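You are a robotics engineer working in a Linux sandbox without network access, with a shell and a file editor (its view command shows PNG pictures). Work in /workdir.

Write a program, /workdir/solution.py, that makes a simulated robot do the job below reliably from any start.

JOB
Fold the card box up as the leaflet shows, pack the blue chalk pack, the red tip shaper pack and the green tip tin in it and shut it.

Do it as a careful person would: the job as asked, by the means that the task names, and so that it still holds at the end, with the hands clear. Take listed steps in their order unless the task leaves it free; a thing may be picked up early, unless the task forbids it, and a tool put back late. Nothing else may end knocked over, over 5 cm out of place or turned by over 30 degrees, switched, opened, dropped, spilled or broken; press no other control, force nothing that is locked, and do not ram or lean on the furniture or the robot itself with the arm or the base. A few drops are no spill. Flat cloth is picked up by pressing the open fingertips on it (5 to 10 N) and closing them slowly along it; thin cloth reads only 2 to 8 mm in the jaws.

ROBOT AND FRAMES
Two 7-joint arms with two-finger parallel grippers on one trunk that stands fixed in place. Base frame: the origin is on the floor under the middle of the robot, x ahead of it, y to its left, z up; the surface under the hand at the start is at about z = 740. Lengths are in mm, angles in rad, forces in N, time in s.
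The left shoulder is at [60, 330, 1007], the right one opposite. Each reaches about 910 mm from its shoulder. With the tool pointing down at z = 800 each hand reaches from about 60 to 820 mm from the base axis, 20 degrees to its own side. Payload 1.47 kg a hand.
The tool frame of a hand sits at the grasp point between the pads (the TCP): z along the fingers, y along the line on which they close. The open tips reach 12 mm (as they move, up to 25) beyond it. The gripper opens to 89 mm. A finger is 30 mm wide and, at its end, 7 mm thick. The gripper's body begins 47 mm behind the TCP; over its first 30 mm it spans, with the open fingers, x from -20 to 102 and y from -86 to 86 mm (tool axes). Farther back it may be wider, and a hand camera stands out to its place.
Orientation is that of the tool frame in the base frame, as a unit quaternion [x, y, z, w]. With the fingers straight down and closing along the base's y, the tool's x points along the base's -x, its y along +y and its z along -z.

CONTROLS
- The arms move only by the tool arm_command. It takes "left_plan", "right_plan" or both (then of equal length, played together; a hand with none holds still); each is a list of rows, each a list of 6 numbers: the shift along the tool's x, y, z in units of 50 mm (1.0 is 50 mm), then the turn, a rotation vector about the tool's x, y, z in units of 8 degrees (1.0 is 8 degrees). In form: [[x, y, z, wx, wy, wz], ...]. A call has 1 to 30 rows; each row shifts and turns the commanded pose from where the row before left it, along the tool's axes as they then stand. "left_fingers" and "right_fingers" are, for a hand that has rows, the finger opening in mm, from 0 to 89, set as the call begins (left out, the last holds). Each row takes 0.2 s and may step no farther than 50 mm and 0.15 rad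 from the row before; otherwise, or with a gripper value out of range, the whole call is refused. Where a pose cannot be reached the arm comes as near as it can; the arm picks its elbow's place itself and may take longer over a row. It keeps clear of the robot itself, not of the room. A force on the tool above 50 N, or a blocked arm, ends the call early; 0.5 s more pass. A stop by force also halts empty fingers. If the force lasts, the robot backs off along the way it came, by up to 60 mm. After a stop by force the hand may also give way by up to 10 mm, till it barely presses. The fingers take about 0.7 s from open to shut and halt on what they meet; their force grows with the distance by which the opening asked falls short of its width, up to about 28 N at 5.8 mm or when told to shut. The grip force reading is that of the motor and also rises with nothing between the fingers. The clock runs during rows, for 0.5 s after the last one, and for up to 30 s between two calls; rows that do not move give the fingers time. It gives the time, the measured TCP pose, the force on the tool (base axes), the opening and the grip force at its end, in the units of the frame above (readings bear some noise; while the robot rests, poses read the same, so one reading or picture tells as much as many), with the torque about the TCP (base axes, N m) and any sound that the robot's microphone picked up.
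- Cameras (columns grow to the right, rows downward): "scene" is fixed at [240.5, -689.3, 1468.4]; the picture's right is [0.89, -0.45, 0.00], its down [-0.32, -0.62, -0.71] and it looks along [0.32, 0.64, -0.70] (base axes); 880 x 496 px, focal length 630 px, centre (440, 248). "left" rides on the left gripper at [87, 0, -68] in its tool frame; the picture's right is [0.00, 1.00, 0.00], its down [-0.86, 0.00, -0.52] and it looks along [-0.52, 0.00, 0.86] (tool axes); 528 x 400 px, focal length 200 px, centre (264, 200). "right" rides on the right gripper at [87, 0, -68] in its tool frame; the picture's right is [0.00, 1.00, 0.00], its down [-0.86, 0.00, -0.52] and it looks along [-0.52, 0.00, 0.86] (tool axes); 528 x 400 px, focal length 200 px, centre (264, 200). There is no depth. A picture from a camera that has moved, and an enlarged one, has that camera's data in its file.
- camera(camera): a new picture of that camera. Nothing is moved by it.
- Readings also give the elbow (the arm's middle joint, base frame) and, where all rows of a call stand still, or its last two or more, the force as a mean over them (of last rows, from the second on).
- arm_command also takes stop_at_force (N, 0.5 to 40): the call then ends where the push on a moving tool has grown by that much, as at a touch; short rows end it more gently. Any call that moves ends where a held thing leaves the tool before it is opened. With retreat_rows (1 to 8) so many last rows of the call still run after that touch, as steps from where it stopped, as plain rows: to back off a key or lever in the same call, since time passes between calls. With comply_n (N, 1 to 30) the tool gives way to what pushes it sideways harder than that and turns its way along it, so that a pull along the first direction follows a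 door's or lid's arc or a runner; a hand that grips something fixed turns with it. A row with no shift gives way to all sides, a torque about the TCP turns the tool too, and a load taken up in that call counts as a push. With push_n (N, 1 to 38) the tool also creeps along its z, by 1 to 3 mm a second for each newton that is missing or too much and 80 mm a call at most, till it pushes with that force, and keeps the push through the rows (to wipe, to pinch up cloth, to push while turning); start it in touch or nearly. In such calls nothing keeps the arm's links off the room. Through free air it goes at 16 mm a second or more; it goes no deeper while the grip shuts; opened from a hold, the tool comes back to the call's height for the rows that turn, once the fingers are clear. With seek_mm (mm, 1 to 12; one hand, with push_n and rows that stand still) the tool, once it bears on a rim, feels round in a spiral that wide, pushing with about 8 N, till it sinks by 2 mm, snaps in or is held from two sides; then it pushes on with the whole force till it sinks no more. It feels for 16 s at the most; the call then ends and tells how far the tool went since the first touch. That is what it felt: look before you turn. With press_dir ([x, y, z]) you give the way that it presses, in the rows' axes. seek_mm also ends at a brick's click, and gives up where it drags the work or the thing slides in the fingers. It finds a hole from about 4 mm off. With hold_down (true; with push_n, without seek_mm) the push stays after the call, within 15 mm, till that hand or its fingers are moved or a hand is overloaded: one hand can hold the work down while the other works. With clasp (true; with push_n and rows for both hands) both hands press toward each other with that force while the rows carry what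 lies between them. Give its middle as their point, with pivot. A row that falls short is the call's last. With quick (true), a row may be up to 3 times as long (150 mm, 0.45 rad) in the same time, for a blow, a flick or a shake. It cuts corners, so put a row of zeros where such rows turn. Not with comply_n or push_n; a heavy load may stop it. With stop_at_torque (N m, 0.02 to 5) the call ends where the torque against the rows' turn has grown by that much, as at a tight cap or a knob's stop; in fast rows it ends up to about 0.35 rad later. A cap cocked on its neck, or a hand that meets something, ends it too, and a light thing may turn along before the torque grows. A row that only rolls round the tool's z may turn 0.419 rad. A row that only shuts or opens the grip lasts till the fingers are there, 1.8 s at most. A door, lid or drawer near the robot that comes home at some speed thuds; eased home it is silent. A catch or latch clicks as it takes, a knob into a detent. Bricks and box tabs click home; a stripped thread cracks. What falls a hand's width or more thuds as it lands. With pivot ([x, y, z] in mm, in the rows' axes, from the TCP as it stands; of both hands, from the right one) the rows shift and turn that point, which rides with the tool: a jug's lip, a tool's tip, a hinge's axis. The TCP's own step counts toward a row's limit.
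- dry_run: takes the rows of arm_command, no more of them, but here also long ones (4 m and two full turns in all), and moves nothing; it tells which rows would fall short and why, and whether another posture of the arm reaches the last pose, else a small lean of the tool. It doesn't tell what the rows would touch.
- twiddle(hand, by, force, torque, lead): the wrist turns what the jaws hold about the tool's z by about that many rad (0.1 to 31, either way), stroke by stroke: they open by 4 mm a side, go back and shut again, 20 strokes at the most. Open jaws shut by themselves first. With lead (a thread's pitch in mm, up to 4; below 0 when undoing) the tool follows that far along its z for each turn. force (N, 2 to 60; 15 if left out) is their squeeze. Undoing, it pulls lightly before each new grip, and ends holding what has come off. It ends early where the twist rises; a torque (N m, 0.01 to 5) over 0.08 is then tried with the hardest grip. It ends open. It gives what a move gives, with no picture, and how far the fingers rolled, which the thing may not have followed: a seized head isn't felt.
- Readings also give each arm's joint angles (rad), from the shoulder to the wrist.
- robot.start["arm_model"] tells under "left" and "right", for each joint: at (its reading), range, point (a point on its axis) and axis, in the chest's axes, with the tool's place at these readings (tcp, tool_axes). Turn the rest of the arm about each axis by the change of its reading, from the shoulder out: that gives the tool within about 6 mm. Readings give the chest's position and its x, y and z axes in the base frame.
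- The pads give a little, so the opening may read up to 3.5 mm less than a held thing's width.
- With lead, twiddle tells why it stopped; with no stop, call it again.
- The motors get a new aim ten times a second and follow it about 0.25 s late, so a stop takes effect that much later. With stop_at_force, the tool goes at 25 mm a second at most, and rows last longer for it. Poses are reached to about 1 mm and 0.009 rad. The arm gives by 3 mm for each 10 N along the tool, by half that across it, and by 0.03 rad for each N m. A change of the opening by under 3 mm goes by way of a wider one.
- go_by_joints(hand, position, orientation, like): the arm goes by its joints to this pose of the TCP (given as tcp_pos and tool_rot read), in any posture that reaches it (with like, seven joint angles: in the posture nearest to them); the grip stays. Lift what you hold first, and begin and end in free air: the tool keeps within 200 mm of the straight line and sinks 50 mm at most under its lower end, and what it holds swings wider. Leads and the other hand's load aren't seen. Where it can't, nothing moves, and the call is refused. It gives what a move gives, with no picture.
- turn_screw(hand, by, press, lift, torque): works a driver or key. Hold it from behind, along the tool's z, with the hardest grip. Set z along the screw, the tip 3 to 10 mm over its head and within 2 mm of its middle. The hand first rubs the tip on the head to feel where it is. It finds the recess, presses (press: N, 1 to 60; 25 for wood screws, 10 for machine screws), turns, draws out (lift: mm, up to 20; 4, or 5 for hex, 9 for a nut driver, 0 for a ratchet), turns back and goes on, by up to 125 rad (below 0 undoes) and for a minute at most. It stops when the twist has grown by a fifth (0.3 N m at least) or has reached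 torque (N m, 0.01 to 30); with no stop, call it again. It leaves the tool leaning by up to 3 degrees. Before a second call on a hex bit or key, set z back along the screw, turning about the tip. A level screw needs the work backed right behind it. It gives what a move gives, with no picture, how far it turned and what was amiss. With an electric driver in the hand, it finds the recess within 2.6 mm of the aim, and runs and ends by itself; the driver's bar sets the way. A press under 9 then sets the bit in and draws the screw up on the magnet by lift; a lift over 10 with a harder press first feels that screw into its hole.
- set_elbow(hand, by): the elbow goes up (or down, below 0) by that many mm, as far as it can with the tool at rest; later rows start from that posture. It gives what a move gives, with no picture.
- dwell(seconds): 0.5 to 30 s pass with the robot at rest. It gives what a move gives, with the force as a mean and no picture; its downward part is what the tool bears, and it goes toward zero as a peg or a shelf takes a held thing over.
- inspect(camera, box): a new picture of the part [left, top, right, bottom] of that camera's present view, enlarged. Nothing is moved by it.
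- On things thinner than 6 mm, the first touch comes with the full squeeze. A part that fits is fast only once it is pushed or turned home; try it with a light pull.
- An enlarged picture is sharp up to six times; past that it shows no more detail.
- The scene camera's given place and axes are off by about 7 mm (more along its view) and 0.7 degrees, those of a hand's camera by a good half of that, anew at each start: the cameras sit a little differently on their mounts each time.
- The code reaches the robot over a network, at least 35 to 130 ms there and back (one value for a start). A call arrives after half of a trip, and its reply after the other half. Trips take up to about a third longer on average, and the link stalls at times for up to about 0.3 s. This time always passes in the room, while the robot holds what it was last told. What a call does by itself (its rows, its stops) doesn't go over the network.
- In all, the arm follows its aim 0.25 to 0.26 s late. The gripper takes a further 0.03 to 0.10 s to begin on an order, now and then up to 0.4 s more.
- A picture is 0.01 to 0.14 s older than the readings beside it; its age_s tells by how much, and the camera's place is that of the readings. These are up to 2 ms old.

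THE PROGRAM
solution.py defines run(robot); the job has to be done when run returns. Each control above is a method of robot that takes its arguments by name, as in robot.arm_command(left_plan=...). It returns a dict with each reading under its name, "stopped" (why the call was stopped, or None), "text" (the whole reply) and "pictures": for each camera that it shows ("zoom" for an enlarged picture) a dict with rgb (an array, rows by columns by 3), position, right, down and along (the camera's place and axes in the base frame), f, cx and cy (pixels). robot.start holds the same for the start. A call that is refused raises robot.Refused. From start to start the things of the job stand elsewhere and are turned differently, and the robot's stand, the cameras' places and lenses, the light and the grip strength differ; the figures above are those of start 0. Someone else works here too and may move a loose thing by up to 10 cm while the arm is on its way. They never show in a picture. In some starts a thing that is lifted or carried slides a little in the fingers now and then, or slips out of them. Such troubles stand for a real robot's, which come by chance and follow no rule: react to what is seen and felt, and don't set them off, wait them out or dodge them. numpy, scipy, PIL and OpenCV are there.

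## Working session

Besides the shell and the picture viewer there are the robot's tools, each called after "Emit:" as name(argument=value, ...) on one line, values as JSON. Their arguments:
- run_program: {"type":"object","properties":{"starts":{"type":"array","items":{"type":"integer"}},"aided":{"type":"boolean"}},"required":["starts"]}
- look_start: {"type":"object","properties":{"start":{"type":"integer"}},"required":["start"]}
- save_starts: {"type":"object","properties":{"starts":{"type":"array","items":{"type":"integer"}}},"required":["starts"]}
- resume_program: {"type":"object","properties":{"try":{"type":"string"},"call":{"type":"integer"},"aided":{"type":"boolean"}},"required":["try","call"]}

Start 0 reads:
time_s: 0.0
left_tcp_pos: [437.1, 152.3, 1016.2]
left_tool_rot: [0.0, 1.0, 0.0, 0.0]
left_ft_force: [-0.1, 1.1, 0.6]
left_wrist_torque: [0.02, 0.06, 0.03]
left_grip_width: 88.9
left_grasp_force: 0.1
left_joint angles: [0.695, -0.209, -0.232, 2.115, -0.051, 1.23, -2.658]
left_elbow: [59.2, 344.0, 1305.5]
right_tcp_pos: [387.1, -253.7, 1057.7]
right_tool_rot: [0.001, 1.0, 0.0, 0.0]
right_ft_force: [0.2, -0.5, 0.3]
right_wrist_torque: [-0.02, 0.01, 0.01]
right_grip_width: 88.7
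right_grasp_force: 0.0
right_joint angles: [1.286, -0.744, -0.738, 2.211, -0.475, 1.532, -2.426]
right_elbow: [43.3, -504.4, 1251.1]
chest position: [-0.2, 0.0, 1007.0]
chest axes: [[1.0, -0.0004, 0.0], [0.0004, 1.0, 0.0], [0.0, 0.0, 1.0]]
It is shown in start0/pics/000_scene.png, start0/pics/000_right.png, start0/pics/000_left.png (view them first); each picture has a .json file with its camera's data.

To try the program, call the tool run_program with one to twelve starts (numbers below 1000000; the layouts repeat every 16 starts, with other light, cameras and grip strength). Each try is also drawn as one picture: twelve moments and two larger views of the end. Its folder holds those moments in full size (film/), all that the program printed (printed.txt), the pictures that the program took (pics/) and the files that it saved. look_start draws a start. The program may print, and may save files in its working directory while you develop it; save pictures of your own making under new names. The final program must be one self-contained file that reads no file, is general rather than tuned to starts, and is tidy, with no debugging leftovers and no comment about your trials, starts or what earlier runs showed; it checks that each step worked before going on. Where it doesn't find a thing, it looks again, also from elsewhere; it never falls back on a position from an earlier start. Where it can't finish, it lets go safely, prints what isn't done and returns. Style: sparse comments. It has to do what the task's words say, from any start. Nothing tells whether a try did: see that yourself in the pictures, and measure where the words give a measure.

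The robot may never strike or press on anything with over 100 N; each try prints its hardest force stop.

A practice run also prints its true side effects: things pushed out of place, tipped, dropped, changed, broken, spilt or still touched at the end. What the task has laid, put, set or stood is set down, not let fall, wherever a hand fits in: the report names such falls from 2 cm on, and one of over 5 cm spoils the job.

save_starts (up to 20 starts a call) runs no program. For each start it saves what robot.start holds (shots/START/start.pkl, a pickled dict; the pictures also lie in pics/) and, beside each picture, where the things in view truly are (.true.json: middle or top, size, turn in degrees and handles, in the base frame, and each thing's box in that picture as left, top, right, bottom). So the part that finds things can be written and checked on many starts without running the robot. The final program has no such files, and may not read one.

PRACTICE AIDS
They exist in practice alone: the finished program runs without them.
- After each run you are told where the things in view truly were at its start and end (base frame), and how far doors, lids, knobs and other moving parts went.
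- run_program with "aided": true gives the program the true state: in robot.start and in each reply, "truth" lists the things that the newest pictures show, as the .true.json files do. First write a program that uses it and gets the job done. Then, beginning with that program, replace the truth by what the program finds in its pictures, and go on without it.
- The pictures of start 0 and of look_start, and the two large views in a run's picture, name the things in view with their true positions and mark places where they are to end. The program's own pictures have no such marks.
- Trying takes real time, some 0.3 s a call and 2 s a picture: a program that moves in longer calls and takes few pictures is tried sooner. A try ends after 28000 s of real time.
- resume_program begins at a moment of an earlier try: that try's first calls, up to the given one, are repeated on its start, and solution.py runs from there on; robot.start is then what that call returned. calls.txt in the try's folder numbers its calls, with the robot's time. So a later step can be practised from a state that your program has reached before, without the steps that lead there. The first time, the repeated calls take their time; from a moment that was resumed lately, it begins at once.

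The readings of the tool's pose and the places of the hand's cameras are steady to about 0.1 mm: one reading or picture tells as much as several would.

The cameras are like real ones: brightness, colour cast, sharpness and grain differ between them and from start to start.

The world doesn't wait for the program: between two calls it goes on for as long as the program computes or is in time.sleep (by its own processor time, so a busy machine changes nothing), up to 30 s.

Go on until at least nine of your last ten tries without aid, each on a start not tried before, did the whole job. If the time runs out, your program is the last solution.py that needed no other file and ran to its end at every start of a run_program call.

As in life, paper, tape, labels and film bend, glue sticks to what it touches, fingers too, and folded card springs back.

```bash
cd /workdir; ls -laR . | head -50; cat start0/pics/*.json; nproc; free -g; python3 -V
```

```text
.:
total 16
drwxr-xr-x  4 agent agent 4096 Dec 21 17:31 .
drwxr-xr-x 22 root  root  4096 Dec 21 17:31 ..
drwxr-xr-x  2 agent agent 4096 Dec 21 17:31 pics
drwxr-xr-x  3 agent agent 4096 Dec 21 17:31 start0

./pics:
total 8
drwxr-xr-x 2 agent agent 4096 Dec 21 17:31 .
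drwxr-xr-x 4 agent agent 4096 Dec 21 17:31 ..

./start0:
total 12
drwxr-xr-x 3 agent agent 4096 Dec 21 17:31 .
drwxr-xr-x 4 agent agent 4096 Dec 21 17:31 ..
drwxr-xr-x 2 agent agent 4096 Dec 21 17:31 pics

./start0/pics:
total 1156
drwxr-xr-x 2 agent agent   4096 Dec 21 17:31 .
drwxr-xr-x 3 agent agent   4096 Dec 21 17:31 ..
-rw-r--r-- 1 agent agent    195 Jan  1  1970 000_left.json
-rw-r--r-- 1 agent agent 287656 Jan  1  1970 000_left.png
-rw-r--r-- 1 agent agent    196 Jan  1  1970 000_right.json
-rw-r--r-- 1 agent agent 300476 Jan  1  1970 000_right.png
-rw-r--r-- 1 agent agent    197 Jan  1  1970 000_scene.json
-rw-r--r-- 1 agent agent 565875 Jan  1  1970 000_scene.png
{"position": [349.4, 152.0, 1083.4], "right": [-0.0008, 1.0, -0.0008], "down": [0.8556, 0.0011, 0.5176], "along": [0.5176, -0.0003, -0.8556], "f": 199.7, "cx": 264.0, "cy": 200.0, "age_s": 0.027}{"position": [301.2, -253.0, 1125.2], "right": [-0.0007, 1.0, -0.0011], "down": [0.8551, 0.0012, 0.5184], "along": [0.5184, -0.0006, -0.8551], "f": 199.7, "cx": 264.0, "cy": 200.0, "age_s": 0.041}{"position": [240.5, -689.3, 1468.4], "right": [0.8914, -0.4532, 0.0], "down": [-0.3171, -0.6239, -0.7143], "along": [0.3237, 0.6367, -0.6998], "f": 630.0, "cx": 440.0, "cy": 248.0, "age_s": 0.082}2
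               total        used        free      shared  buff/cache   available
Mem:               3           0           3           0           0           3
Swap:              0           0           0
Python 3.13.15
```

View /workdir/start0/pics/000_scene.png

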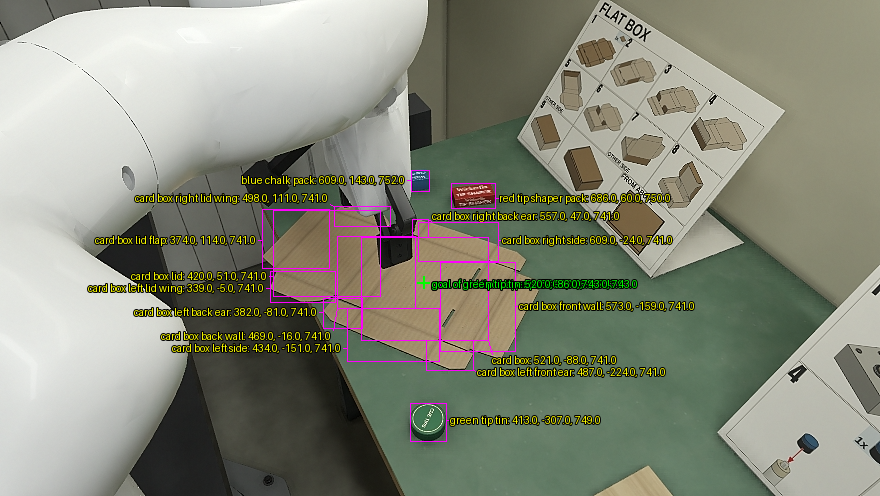

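View /workdir/start0/pics/000_right.png

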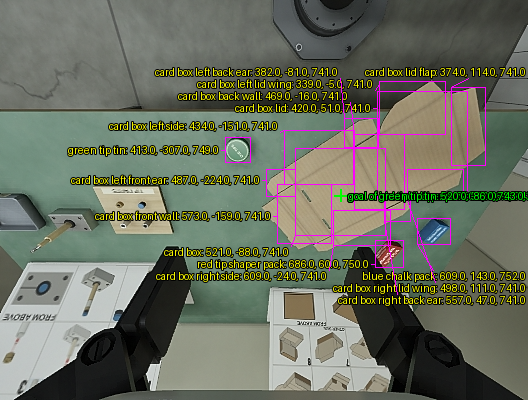

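View /workdir/start0/pics/000_left.png

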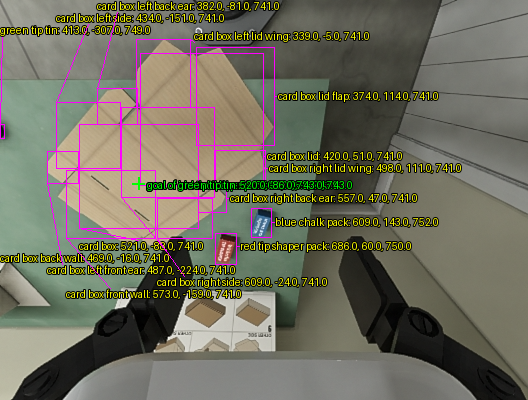

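Emit:
save_starts(starts=[0,1,2,3,4,5,6,7,8,9,10,11,12,13,14,15])

```text
shots/0: start.pkl, pics/000_scene.true.json, pics/000_right.true.json, pics/000_left.true.json
shots/1: start.pkl, pics/000_scene.true.json, pics/000_right.true.json, pics/000_left.true.json
shots/2: start.pkl, pics/000_scene.true.json, pics/000_right.true.json, pics/000_left.true.json
shots/3: start.pkl, pics/000_scene.true.json, pics/000_right.true.json, pics/000_left.true.json
shots/4: start.pkl, pics/000_scene.true.json, pics/000_right.true.json, pics/000_left.true.json
shots/5: start.pkl, pics/000_scene.true.json, pics/000_right.true.json, pics/000_left.true.json
shots/6: start.pkl, pics/000_scene.true.json, pics/000_right.true.json, pics/000_left.true.json
shots/7: start.pkl, pics/000_scene.true.json, pics/000_right.true.json, pics/000_left.true.json
shots/8: start.pkl, pics/000_scene.true.json, pics/000_right.true.json, pics/000_left.true.json
shots/9: start.pkl, pics/000_scene.true.json, pics/000_right.true.json, pics/000_left.true.json
shots/10: start.pkl, pics/000_scene.true.json, pics/000_right.true.json, pics/000_left.true.json
shots/11: start.pkl, pics/000_scene.true.json, pics/000_right.true.json, pics/000_left.true.json
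shots/12: start.pkl, pics/000_scene.true.json, pics/000_right.true.json, pics/000_left.true.json
shots/13: start.pkl, pics/000_scene.true.json, pics/000_right.true.json, pics/000_left.true.json
shots/14: start.pkl, pics/000_scene.true.json, pics/000_right.true.json, pics/000_left.true.json
shots/15: start.pkl, pics/000_scene.true.json, pics/000_right.true.json, pics/000_left.true.json
```

```bash
cd /workdir; ls -R shots | head -30; for f in shots/0/pics/*.true.json; do echo $f; cat $f; echo; done; pip list 2>/dev/null
```

```text
shots:
0
1
10
11
12
13
14
15
2
3
4
5
6
7
8
9

shots/0:
pics
start.pkl

shots/0/pics:
000_left.json
000_left.png
000_left.true.json
000_right.json
000_right.png
000_right.true.json
000_scene.json
shots/0/pics/000_left.true.json
{"time_s": 0.0, "things": [{"name": "card box", "centre": [521.0, -88.0, 741.0], "size": [173.0, 133.0, 3.0], "yaw": 36.0, "tilt": 0, "foot_top_z": [740.0, 743.0], "box": [79, 124, 198, 228]}, {"name": "blue chalk pack", "centre": [609.0, 143.0, 752.0], "size": [54.0, 28.0, 25.0], "yaw": 163.0, "tilt": 0, "foot_top_z": [740.0, 765.0], "box": [251, 208, 271, 237]}, {"name": "card box inside", "top": [520.0, -86.0, 743.0], "size": [146.0, 96.0], "yaw": 36.0}, {"name": "red tip shaper pack", "centre": [686.0, 60.0, 750.0], "size": [72.0, 34.0, 20.0], "yaw": -17.0, "tilt": 0, "foot_top_z": [740.0, 760.0], "box": [215, 233, 236, 264]}, {"name": "green tip tin", "centre": [413.0, -307.0, 749.0], "size": [45.0, 45.0, 19.0], "yaw": -142.0, "tilt": 0, "foot_top_z": [740.0, 759.0], "box": [0, 124, 4, 138]}, {"name": "card box right lid wing", "centre": [498.0, 111.0, 741.0], "handles": [[501.0, 125.0, 741.0]], "moves": "turns", "axis": [0.59, -0.81, 0.0], "pivot": [486.0, 99.0, 741.0], "now": 0.0, "shut_open": [90.0, 0.0], "box":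 [215, 150, 265, 187]}, {"name": "card box lid flap", "centre": [374.0, 114.0, 741.0], "handles": [[368.0, 122.0, 741.0]], "moves": "turns", "axis": [0.81, 0.59, 0.0], "pivot": [384.0, 100.0, 741.0], "now": 0.0, "shut_open": [90.0, 0.0], "box": [196, 47, 274, 145]}, {"name": "card box lid", "centre": [420.0, 51.0, 741.0], "moves": "turns", "axis": [0.81, 0.59, 0.0], "pivot": [457.0, 1.0, 741.0], "now": -0.0, "shut_open": [90.0, 0.0], "box": [140, 53, 263, 185]}, {"name": "card box right back ear", "centre": [557.0, 47.0, 741.0], "handles": [[543.0, 59.0, 741.0]], "moves": "turns", "axis": [0.81, 0.59, 0.0], "pivot": [572.0, 28.0, 741.0], "now": 0.0, "shut_open": [90.0, 0.0], "box": [198, 186, 226, 212]}, {"name": "card box back wall", "centre": [469.0, -16.0, 741.0], "moves": "turns", "axis": [0.81, 0.59, 0.0], "pivot": [482.0, -34.0, 741.0], "now": -0.0, "shut_open": [90.0, 0.0], "box": [121, 107, 214, 197]}, {"name": "card box left lid wing", "centre": [339.0, -5.0, 741.0], "handles": [[325.0, -4.0, 741.0]], "moves": "turns", "axis": [-0.59, 0.81, 0.0], "pivot": [354.0, 2.0, 741.0], "now": 0.0, "shut_open": [90.0, 0.0], "box": [136, 39, 190, 107]}, {"name": "card box left front ear", "centre": [487.0, -224.0, 741.0], "handles": [[507.0, -236.0, 741.0]], "moves": "turns", "axis": [-0.81, -0.59, 0.0], "pivot": [471.0, -203.0, 741.0], "now": -0.0, "shut_open": [90.0, 0.0], "box": [47, 151, 78, 183]}, {"name": "card box left side", "centre": [434.0, -151.0, 741.0], "moves": "turns", "axis": [-0.59, 0.81, 0.0], "pivot": [451.0, -139.0, 741.0], "now": 0.0, "shut_open": [90.0, 0.0], "box": [56, 102, 120, 168]}, {"name": "card box left back ear", "centre": [382.0, -81.0, 741.0], "handles": [[379.0, -61.0, 741.0]], "moves": "turns", "axis": [0.81, 0.59, 0.0], "pivot": [396.0, -101.0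, 741.0], "now": 0.0, "shut_open": [90.0, 0.0], "box": [97, 88, 137, 124]}, {"name": "card box right side", "centre": [609.0, -24.0, 741.0], "moves": "turns", "axis": [0.59, -0.81, 0.0], "pivot": [591.0, -37.0, 741.0], "now": 0.0, "shut_open": [90.0, 0.0], "box": [157, 198, 212, 238]}, {"name": "card box front wall", "centre": [573.0, -159.0, 741.0], "moves": "turns", "axis": [-0.81, -0.59, 0.0], "pivot": [561.0, -141.0, 741.0], "now": -0.0, "shut_open": [90.0, 0.0], "box": [66, 170, 155, 238]}]}
shots/0/pics/000_right.true.json
{"time_s": 0.0, "things": [{"name": "card box", "centre": [521.0, -88.0, 741.0], "size": [173.0, 133.0, 3.0], "yaw": 36.0, "tilt": 0, "foot_top_z": [740.0, 743.0], "box": [295, 148, 385, 235]}, {"name": "blue chalk pack", "centre": [609.0, 143.0, 752.0], "size": [54.0, 28.0, 25.0], "yaw": 163.0, "tilt": 0, "foot_top_z": [740.0, 765.0], "box": [417, 218, 450, 244]}, {"name": "card box inside", "top": [520.0, -86.0, 743.0], "size": [146.0, 96.0], "yaw": 36.0}, {"name": "red tip shaper pack", "centre": [686.0, 60.0, 750.0], "size": [72.0, 34.0, 20.0], "yaw": -17.0, "tilt": 0, "foot_top_z": [740.0, 760.0], "box": [375, 240, 403, 267]}, {"name": "green tip tin", "centre": [413.0, -307.0, 749.0], "size": [45.0, 45.0, 19.0], "yaw": -142.0, "tilt": 0, "foot_top_z": [740.0, 759.0], "box": [225, 137, 250, 162]}, {"name": "card box right lid wing", "centre": [498.0, 111.0, 741.0], "handles": [[501.0, 125.0, 741.0]], "moves": "turns", "axis": [0.59, -0.81, 0.0], "pivot": [486.0, 99.0, 741.0], "now": 0.0, "shut_open": [90.0, 0.0], "box": [407, 169, 463, 200]}, {"name": "card box lid flap", "centre": [374.0, 114.0, 741.0], "handles": [[368.0, 122.0, 741.0]], "moves": "turns", "axis": [0.81, 0.59, 0.0], "pivot": [384.0, 100.0, 741.0], "now": 0.0, "shut_open": [90.0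, 0.0], "box": [451, 87, 485, 165]}, {"name": "card box lid", "centre": [420.0, 51.0, 741.0], "moves": "turns", "axis": [0.81, 0.59, 0.0], "pivot": [457.0, 1.0, 741.0], "now": -0.0, "shut_open": [90.0, 0.0], "box": [377, 91, 467, 198]}, {"name": "card box right back ear", "centre": [557.0, 47.0, 741.0], "handles": [[543.0, 59.0, 741.0]], "moves": "turns", "axis": [0.81, 0.59, 0.0], "pivot": [572.0, 28.0, 741.0], "now": 0.0, "shut_open": [90.0, 0.0], "box": [384, 199, 410, 221]}, {"name": "card box back wall", "centre": [469.0, -16.0, 741.0], "moves": "turns", "axis": [0.81, 0.59, 0.0], "pivot": [482.0, -34.0, 741.0], "now": -0.0, "shut_open": [90.0, 0.0], "box": [354, 134, 404, 209]}, {"name": "card box left lid wing", "centre": [339.0, -5.0, 741.0], "handles": [[325.0, -4.0, 741.0]], "moves": "turns", "axis": [-0.59, 0.81, 0.0], "pivot": [354.0, 2.0, 741.0], "now": 0.0, "shut_open": [90.0, 0.0], "box": [379, 81, 445, 134]}, {"name": "card box left front ear", "centre": [487.0, -224.0, 741.0], "handles": [[507.0, -236.0, 741.0]], "moves": "turns", "axis": [-0.81, -0.59, 0.0], "pivot": [471.0, -203.0, 741.0], "now": -0.0, "shut_open": [90.0, 0.0], "box": [266, 169, 295, 196]}, {"name": "card box left side", "centre": [434.0, -151.0, 741.0], "moves": "turns", "axis": [-0.59, 0.81, 0.0], "pivot": [451.0, -139.0, 741.0], "now": 0.0, "shut_open": [90.0, 0.0], "box": [284, 130, 353, 184]}, {"name": "card box left back ear", "centre": [382.0, -81.0, 741.0], "handles": [[379.0, -61.0, 741.0]], "moves": "turns", "axis": [0.81, 0.59, 0.0], "pivot": [396.0, -101.0, 741.0], "now": 0.0, "shut_open": [90.0, 0.0], "box": [344, 118, 378, 147]}, {"name": "card box right side", "centre": [609.0, -24.0, 741.0], "moves": "turns", "axis": [0.59, -0.81, 0.0], "pivot": [591.0, -37.0, 741.0], "now":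 0.0, "shut_open": [90.0, 0.0], "box": [333, 210, 390, 245]}, {"name": "card box front wall", "centre": [573.0, -159.0, 741.0], "moves": "turns", "axis": [-0.81, -0.59, 0.0], "pivot": [561.0, -141.0, 741.0], "now": -0.0, "shut_open": [90.0, 0.0], "box": [277, 184, 331, 243]}]}
shots/0/pics/000_scene.true.json
{"time_s": 0.0, "things": [{"name": "card box", "centre": [521.0, -88.0, 741.0], "size": [173.0, 133.0, 3.0], "yaw": 36.0, "tilt": 0, "foot_top_z": [740.0, 743.0], "box": [361, 237, 488, 340]}, {"name": "blue chalk pack", "centre": [609.0, 143.0, 752.0], "size": [54.0, 28.0, 25.0], "yaw": 163.0, "tilt": 0, "foot_top_z": [740.0, 765.0], "box": [411, 170, 429, 191]}, {"name": "card box inside", "top": [520.0, -86.0, 743.0], "size": [146.0, 96.0], "yaw": 36.0}, {"name": "red tip shaper pack", "centre": [686.0, 60.0, 750.0], "size": [72.0, 34.0, 20.0], "yaw": -17.0, "tilt": 0, "foot_top_z": [740.0, 760.0], "box": [451, 183, 495, 208]}, {"name": "green tip tin", "centre": [413.0, -307.0, 749.0], "size": [45.0, 45.0, 19.0], "yaw": -142.0, "tilt": 0, "foot_top_z": [740.0, 759.0], "box": [410, 403, 446, 441]}, {"name": "card box right lid wing", "centre": [498.0, 111.0, 741.0], "handles": [[501.0, 125.0, 741.0]], "moves": "turns", "axis": [0.59, -0.81, 0.0], "pivot": [486.0, 99.0, 741.0], "now": 0.0, "shut_open": [90.0, 0.0], "box": [334, 206, 390, 226]}, {"name": "card box lid flap", "centre": [374.0, 114.0, 741.0], "handles": [[368.0, 122.0, 741.0]], "moves": "turns", "axis": [0.81, 0.59, 0.0], "pivot": [384.0, 100.0, 741.0], "now": 0.0, "shut_open": [90.0, 0.0], "box": [262, 209, 329, 268]}, {"name": "card box lid", "centre": [420.0, 51.0, 741.0], "moves": "turns", "axis": [0.81, 0.59, 0.0], "pivot": [457.0, 1.0, 741.0], "now": -0.0, "shut_open": [90.0, 0.0], "box": [273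, 210, 380, 296]}, {"name": "card box right back ear", "centre": [557.0, 47.0, 741.0], "handles": [[543.0, 59.0, 741.0]], "moves": "turns", "axis": [0.81, 0.59, 0.0], "pivot": [572.0, 28.0, 741.0], "now": 0.0, "shut_open": [90.0, 0.0], "box": [412, 219, 428, 237]}, {"name": "card box back wall", "centre": [469.0, -16.0, 741.0], "moves": "turns", "axis": [0.81, 0.59, 0.0], "pivot": [482.0, -34.0, 741.0], "now": -0.0, "shut_open": [90.0, 0.0], "box": [337, 236, 415, 308]}, {"name": "card box left lid wing", "centre": [339.0, -5.0, 741.0], "handles": [[325.0, -4.0, 741.0]], "moves": "turns", "axis": [-0.59, 0.81, 0.0], "pivot": [354.0, 2.0, 741.0], "now": 0.0, "shut_open": [90.0, 0.0], "box": [270, 271, 335, 302]}, {"name": "card box left front ear", "centre": [487.0, -224.0, 741.0], "handles": [[507.0, -236.0, 741.0]], "moves": "turns", "axis": [-0.81, -0.59, 0.0], "pivot": [471.0, -203.0, 741.0], "now": -0.0, "shut_open": [90.0, 0.0], "box": [426, 340, 473, 370]}, {"name": "card box left side", "centre": [434.0, -151.0, 741.0], "moves": "turns", "axis": [-0.59, 0.81, 0.0], "pivot": [451.0, -139.0, 741.0], "now": 0.0, "shut_open": [90.0, 0.0], "box": [347, 308, 439, 361]}, {"name": "card box left back ear", "centre": [382.0, -81.0, 741.0], "handles": [[379.0, -61.0, 741.0]], "moves": "turns", "axis": [0.81, 0.59, 0.0], "pivot": [396.0, -101.0, 741.0], "now": 0.0, "shut_open": [90.0, 0.0], "box": [323, 298, 362, 328]}, {"name": "card box right side", "centre": [609.0, -24.0, 741.0], "moves": "turns", "axis": [0.59, -0.81, 0.0], "pivot": [591.0, -37.0, 741.0], "now": 0.0, "shut_open": [90.0, 0.0], "box": [418, 222, 498, 261]}, {"name": "card box front wall", "centre": [573.0, -159.0, 741.0], "moves": "turns", "axis": [-0.81, -0.59, 0.0], "pivot": [561.0, -141.0, 741.0], "now":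 -0.0, "shut_open": [90.0, 0.0], "box": [440, 262, 515, 351]}]}
```

```bash
cd /workdir; mkdir -p dev view; cat > dev/summ.py <<'E'
import json,glob,pickle,numpy as np
for s in range(16):
    T={}
    for f in glob.glob(f'shots/{s}/pics/*.true.json'):
        for t in json.load(open(f))['things']: T[t['name']]=t
    st=pickle.load(open(f'shots/{s}/start.pkl','rb'))
    print('---',s,len(T),st['left_tcp_pos'],st['right_tcp_pos'],st['chest position'] if 'chest position' in st else '')
    for n,t in T.items():
        if 'moves' not in t: print('  ',n,t.get('centre',t.get('top')),t.get('size'),t.get('yaw'))
print(st.keys()); print(st['text']); print(st['arm_model'])
E
python3 dev/summ.py
python3 - <<'E'
from PIL import Image
for c,n in (('scene',3),('left',4),('right',4)):
    ims=[Image.open(f'/workdir/shots/{s}/pics/000_{c}.png') for s in range(16)]
    w,h=ims[0].size
    if c=='scene': w,h=w*2//3,h*2//3
    n=4
    M=Image.new('RGB',(w*n,h*4))
    for i,im in enumerate(ims): M.paste(im.resize((w,h)),((i%n)*w,(i//n)*h))
    M.save(f'/workdir/view/all_{c}.png')
E
```

```text
--- 0 16 [437.1, 152.3, 1016.2] [387.1, -253.7, 1057.7] [-0.2, 0.0, 1007.0]
   card box [521.0, -88.0, 741.0] [173.0, 133.0, 3.0] 36.0
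   blue chalk pack [609.0, 143.0, 752.0] [54.0, 28.0, 25.0] 163.0
   card box inside [520.0, -86.0, 743.0] [146.0, 96.0] 36.0
   red tip shaper pack [686.0, 60.0, 750.0] [72.0, 34.0, 20.0] -17.0
   green tip tin [413.0, -307.0, 749.0] [45.0, 45.0, 19.0] -142.0
--- 1 16 [463.3, 318.7, 1021.8] [438.3, -148.9, 1058.1] [-0.0, 0.1, 1007.1]
   card box [654.0, 9.0, 741.0] [173.0, 133.0, 3.0] 154.0
   blue chalk pack [467.0, 137.0, 752.0] [54.0, 28.0, 25.0] -106.0
   card box inside [653.0, 7.0, 743.0] [146.0, 96.0] 154.0
   red tip shaper pack [665.0, 334.0, 750.0] [72.0, 34.0, 20.0] -111.0
   green tip tin [456.0, 57.0, 749.0] [45.0, 45.0, 19.0] -151.0
   screw-on tip [586.0, -375.0, 755.0] [13.0, 13.0, 12.0] -90.0
--- 2 15 [430.8, 169.1, 998.4] [366.4, -138.1, 1077.0] [0.0, 0.2, 1007.1]
   card box [566.0, -44.0, 741.0] [173.0, 133.0, 3.0] -120.0
   blue chalk pack [523.0, 148.0, 752.0] [54.0, 28.0, 25.0] -53.0
   card box inside [567.0, -44.0, 743.0] [146.0, 96.0] -120.0
   red tip shaper pack [529.0, 213.0, 750.0] [72.0, 34.0, 20.0] 7.0
   green tip tin [506.0, -253.0, 749.0] [45.0, 45.0, 19.0] 109.0
--- 3 16 [448.0, 330.1, 1034.7] [385.0, -70.8, 1061.4] [-0.0, -0.0, 1006.9]
   card box [517.0, 67.0, 741.0] [173.0, 133.0, 3.0] -94.0
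   blue chalk pack [489.0, 287.0, 752.0] [54.0, 28.0, 25.0] 136.0
   card box inside [519.0, 67.0, 743.0] [146.0, 96.0] -94.0
   red tip shaper pack [772.0, 310.0, 750.0] [72.0, 34.0, 20.0] -31.0
   green tip tin [527.0, -129.0, 749.0] [45.0, 45.0, 19.0] 94.0
--- 4 16 [430.6, 169.7, 1062.9] [503.0, -212.3, 973.2] [0.0, 0.0, 1007.0]
   card box [588.0, -26.0, 741.0] [173.0, 133.0, 3.0] -106.0
   blue chalk pack [526.0, 196.0, 752.0] [54.0, 28.0, 25.0] -123.0
   card box inside [589.0, -26.0, 743.0] [146.0, 96.0] -106.0
   red tip shaper pack [708.0, 161.0, 750.0] [72.0, 34.0, 20.0] 142.0
   green tip tin [647.0, -238.0, 749.0] [45.0, 45.0, 19.0] 162.0
   screw-on tip [586.0, -475.0, 755.0] [13.0, 13.0, 12.0] -90.0
   cracked ferrule [633.0, -475.0, 759.0] [13.0, 13.0, 20.0] -90.0
--- 5 16 [423.0, 187.9, 1055.8] [422.5, -188.8, 1027.0] [-0.2, -0.1, 1007.0]
   card box [532.0, -31.0, 741.0] [173.0, 133.0, 3.0] -111.0
   blue chalk pack [534.0, 220.0, 752.0] [54.0, 28.0, 25.0] -111.0
   card box inside [534.0, -31.0, 743.0] [146.0, 96.0] -111.0
   red tip shaper pack [737.0, 153.0, 750.0] [72.0, 34.0, 20.0] -128.0
   green tip tin [572.0, -231.0, 749.0] [45.0, 45.0, 19.0] -48.0
--- 6 16 [463.1, 226.1, 1008.7] [436.8, -153.0, 1005.1] [-0.1, -0.1, 1007.0]
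   card box [566.0, -58.0, 741.0] [173.0, 133.0, 3.0] -103.0
   blue chalk pack [668.0, 206.0, 752.0] [54.0, 28.0, 25.0] -4.0
   card box inside [568.0, -58.0, 743.0] [146.0, 96.0] -103.0
   red tip shaper pack [778.0, 88.0, 750.0] [72.0, 34.0, 20.0] 54.0
   green tip tin [532.0, -228.0, 749.0] [45.0, 45.0, 19.0] -62.0
--- 7 16 [445.6, 125.1, 1042.2] [433.8, -229.1, 1001.2] [0.0, 0.2, 1007.0]
   card box [427.0, -62.0, 741.0] [173.0, 133.0, 3.0] -92.0
   blue chalk pack [393.0, 121.0, 752.0] [54.0, 28.0, 25.0] -178.0
   card box inside [429.0, -62.0, 743.0] [146.0, 96.0] -92.0
   red tip shaper pack [639.0, 150.0, 750.0] [72.0, 34.0, 20.0] -134.0
   green tip tin [407.0, -271.0, 749.0] [45.0, 45.0, 19.0] 95.0
--- 8 16 [464.8, 263.1, 1017.3] [368.8, -131.4, 1073.9] [-0.0, 0.1, 1007.0]
   card box [474.0, 46.0, 741.0] [173.0, 133.0, 3.0] -106.0
   blue chalk pack [541.0, 319.0, 752.0] [54.0, 28.0, 25.0] 165.0
   card box inside [476.0, 46.0, 743.0] [146.0, 96.0] -106.0
   red tip shaper pack [666.0, 177.0, 750.0] [72.0, 34.0, 20.0] -167.0
   green tip tin [542.0, -169.0, 749.0] [45.0, 45.0, 19.0] 100.0
--- 9 16 [444.5, 129.0, 1052.4] [418.4, -198.0, 1020.3] [0.1, -0.1, 1007.0]
   card box [473.0, -139.0, 741.0] [173.0, 133.0, 3.0] 29.0
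   blue chalk pack [628.0, 120.0, 752.0] [54.0, 28.0, 25.0] 89.0
   card box inside [472.0, -138.0, 743.0] [146.0, 96.0] 29.0
   red tip shaper pack [636.0, 235.0, 750.0] [72.0, 34.0, 20.0] -56.0
   green tip tin [563.0, -385.0, 749.0] [45.0, 45.0, 19.0] -93.0
--- 10 15 [427.4, 177.7, 1037.9] [370.6, -126.4, 1076.9] [-0.1, 0.1, 1006.9]
   card box [592.0, -70.0, 741.0] [173.0, 133.0, 3.0] -63.0
   blue chalk pack [565.0, 193.0, 752.0] [54.0, 28.0, 25.0] -69.0
   card box inside [593.0, -69.0, 743.0] [146.0, 96.0] -63.0
   red tip shaper pack [471.0, 209.0, 750.0] [72.0, 34.0, 20.0] -54.0
   green tip tin [646.0, -301.0, 749.0] [45.0, 45.0, 19.0] 81.0
--- 11 16 [470.4, 233.6, 996.7] [435.1, -158.6, 1048.9] [-0.1, 0.1, 1007.1]
   card box [529.0, 9.0, 741.0] [173.0, 133.0, 3.0] -78.0
   blue chalk pack [512.0, 270.0, 752.0] [54.0, 28.0, 25.0] -150.0
   card box inside [530.0, 9.0, 743.0] [146.0, 96.0] -78.0
   red tip shaper pack [631.0, 245.0, 750.0] [72.0, 34.0, 20.0] -20.0
   green tip tin [673.0, -188.0, 749.0] [45.0, 45.0, 19.0] 111.0
--- 12 16 [410.5, 213.9, 1079.3] [437.4, -151.7, 1067.9] [0.2, -0.0, 1007.1]
   card box [390.0, 30.0, 741.0] [173.0, 133.0, 3.0] -95.0
   blue chalk pack [337.0, 241.0, 752.0] [54.0, 28.0, 25.0] 83.0
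   card box inside [392.0, 30.0, 743.0] [146.0, 96.0] -95.0
   red tip shaper pack [619.0, 190.0, 750.0] [72.0, 34.0, 20.0] 16.0
   green tip tin [412.0, -214.0, 749.0] [45.0, 45.0, 19.0] 47.0
--- 13 16 [398.5, 235.2, 1035.1] [457.3, -70.4, 1003.7] [-0.1, 0.2, 1007.0]
   card box [537.0, 64.0, 741.0] [173.0, 133.0, 3.0] -79.0
   blue chalk pack [553.0, 269.0, 752.0] [54.0, 28.0, 25.0] -137.0
   card box inside [539.0, 64.0, 743.0] [146.0, 96.0] -79.0
   red tip shaper pack [636.0, 319.0, 750.0] [72.0, 34.0, 20.0] 173.0
   green tip tin [536.0, -125.0, 749.0] [45.0, 45.0, 19.0] -7.0
--- 14 16 [449.9, 223.6, 1024.7] [469.9, -217.4, 982.8] [-0.0, -0.2, 1006.9]
   card box [613.0, -32.0, 741.0] [173.0, 133.0, 3.0] -86.0
   blue chalk pack [677.0, 196.0, 752.0] [54.0, 28.0, 25.0] -4.0
   card box inside [614.0, -32.0, 743.0] [146.0, 96.0] -86.0
   red tip shaper pack [511.0, 206.0, 750.0] [72.0, 34.0, 20.0] 64.0
   green tip tin [521.0, -265.0, 749.0] [45.0, 45.0, 19.0] 164.0
   screw-on tip [586.0, -425.0, 755.0] [13.0, 13.0, 12.0] -90.0
   cracked ferrule [633.0, -425.0, 759.0] [13.0, 13.0, 20.0] -90.0
   tip parts board [608.0, -450.0, 747.0] [140.0, 130.0, 15.0] -90.0
--- 15 16 [417.7, 199.2, 1019.6] [431.1, -168.1, 998.0] [0.1, 0.1, 1007.0]
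   card box [605.0, -47.0, 741.0] [173.0, 133.0, 3.0] -123.0
   blue chalk pack [678.0, 207.0, 752.0] [54.0, 28.0, 25.0] -57.0
   card box inside [607.0, -48.0, 743.0] [146.0, 96.0] -123.0
   red tip shaper pack [486.0, 151.0, 750.0] [72.0, 34.0, 20.0] -148.0
   green tip tin [650.0, -307.0, 749.0] [45.0, 45.0, 19.0] 116.0
dict_keys(['stopped', 'text', 'time_s', 'left_tcp_pos', 'left_tool_rot', 'left_ft_force', 'left_wrist_torque', 'left_grip_width', 'left_grasp_force', 'left_joint angles', 'left_elbow', 'right_tcp_pos', 'right_tool_rot', 'right_ft_force', 'right_wrist_torque', 'right_grip_width', 'right_grasp_force', 'right_joint angles', 'right_elbow', 'chest position', 'chest axes', 'pictures', 'arm_model'])
time_s: 0.0
left_tcp_pos: [417.7, 199.2, 1019.6]
left_tool_rot: [0.001, 1.0, 0.0, 0.0]
left_ft_force: [-0.3, 0.7, -0.4]
left_wrist_torque: [0.01, 0.0, -0.01]
left_grip_width: 88.7
left_grasp_force: 0.0
left_joint angles: [0.667, -0.342, -0.276, 2.22, -0.096, 1.253, -2.705]
left_elbow: [27.9, 373.0, 1301.4]
right_tcp_pos: [431.1, -168.1, 998.0]
right_tool_rot: [0.0, 1.0, 0.0, 0.0]
right_ft_force: [-0.4, 0.3, 0.5]
right_wrist_torque: [0.05, 0.01, 0.0]
right_grip_width: 88.9
right_grasp_force: 0.2
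right_joint angles: [1.445, -0.407, -0.904, 2.185, -0.335, 1.234, -2.443]
right_elbow: [89.4, -421.9, 1289.3]
chest position: [0.1, 0.1, 1007.0]
chest axes: [[1.0, -0.0004, 0.0], [0.0004, 1.0, 0.0], [0.0, 0.0, 1.0]]
{'left': {'at': [0.66706, -0.34243, -0.27576, 2.22023, -0.09634, 1.25315, -2.70526], 'range': [[-3.05433, 3.05433], [-2.02458, 2.05949], [-3.05433, 3.05433], [-0.05236, 3.15905], [-3.05433, 3.05433], [-1.65806, 3.10669], [-3.05433, 3.05433]], 'point': [[60.0, 330.0, 0.0], [60.0, 330.0, 0.0], [-17.3, 390.9, 276.0], [28.9, 372.6, 293.0], [348.8, 231.6, 259.3], [348.8, 231.6, 259.3], [417.6, 199.4, 162.3]], 'axis': [[0.0, 0.0, -1.0], [0.6186, 0.7857, 0.0], [0.2638, -0.2077, -0.942], [0.3938, 0.9146, -0.0914], [-0.8608, 0.4018, 0.3124], [0.423, 0.9061, 0.0], [0.0, 0.0, 1.0]], 'slides': [False, False, False, False, False, False, False], 'tcp': [417.6, 199.4, 12.5], 'tool_axes': [[-1.0, 0.0005, 0.0], [0.0005, 1.0, 0.0], [0.0, 0.0, -1.0]]}, 'right': {'at': [1.44478, -0.40596, -0.90391, 2.18585, -0.33528, 1.23377, -2.44398], 'range': [[-3.05433, 3.05433], [-2.02458, 2.05949], [-3.05433, 3.05433], [-0.05236, 3.15905], [-3.05433, 3.05433], [-1.65806, 3.10669], [-3.05433, 3.05433]], 'point': [[60.0, -330.0, 0.0], [60.0, -330.0, 0.0], [45.5, -444.8, 269.2], [90.1, -420.4, 282.0], [372.9, -216.9, 237.8], [372.9, -216.9, 237.8], [431.2, -168.1, 140.8]], 'axis': [[0.0, 0.0, 1.0], [-0.9921, 0.1257, 0.0], [-0.0496, -0.3918, 0.9187], [-0.5229, 0.7939, 0.3103], [0.7236, 0.6059, -0.3306], [-0.6421, 0.7667, -0.0002], [0.0002, -0.0002, -1.0]], 'slides': [False, False, False, False, False, False, False], 'tcp': [431.2, -168.1, -9.0], 'tool_axes': [[-1.0, 0.0004, -0.0002], [0.0004, 1.0, -0.0002], [0.0002, -0.0002, -1.0]]}}
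```

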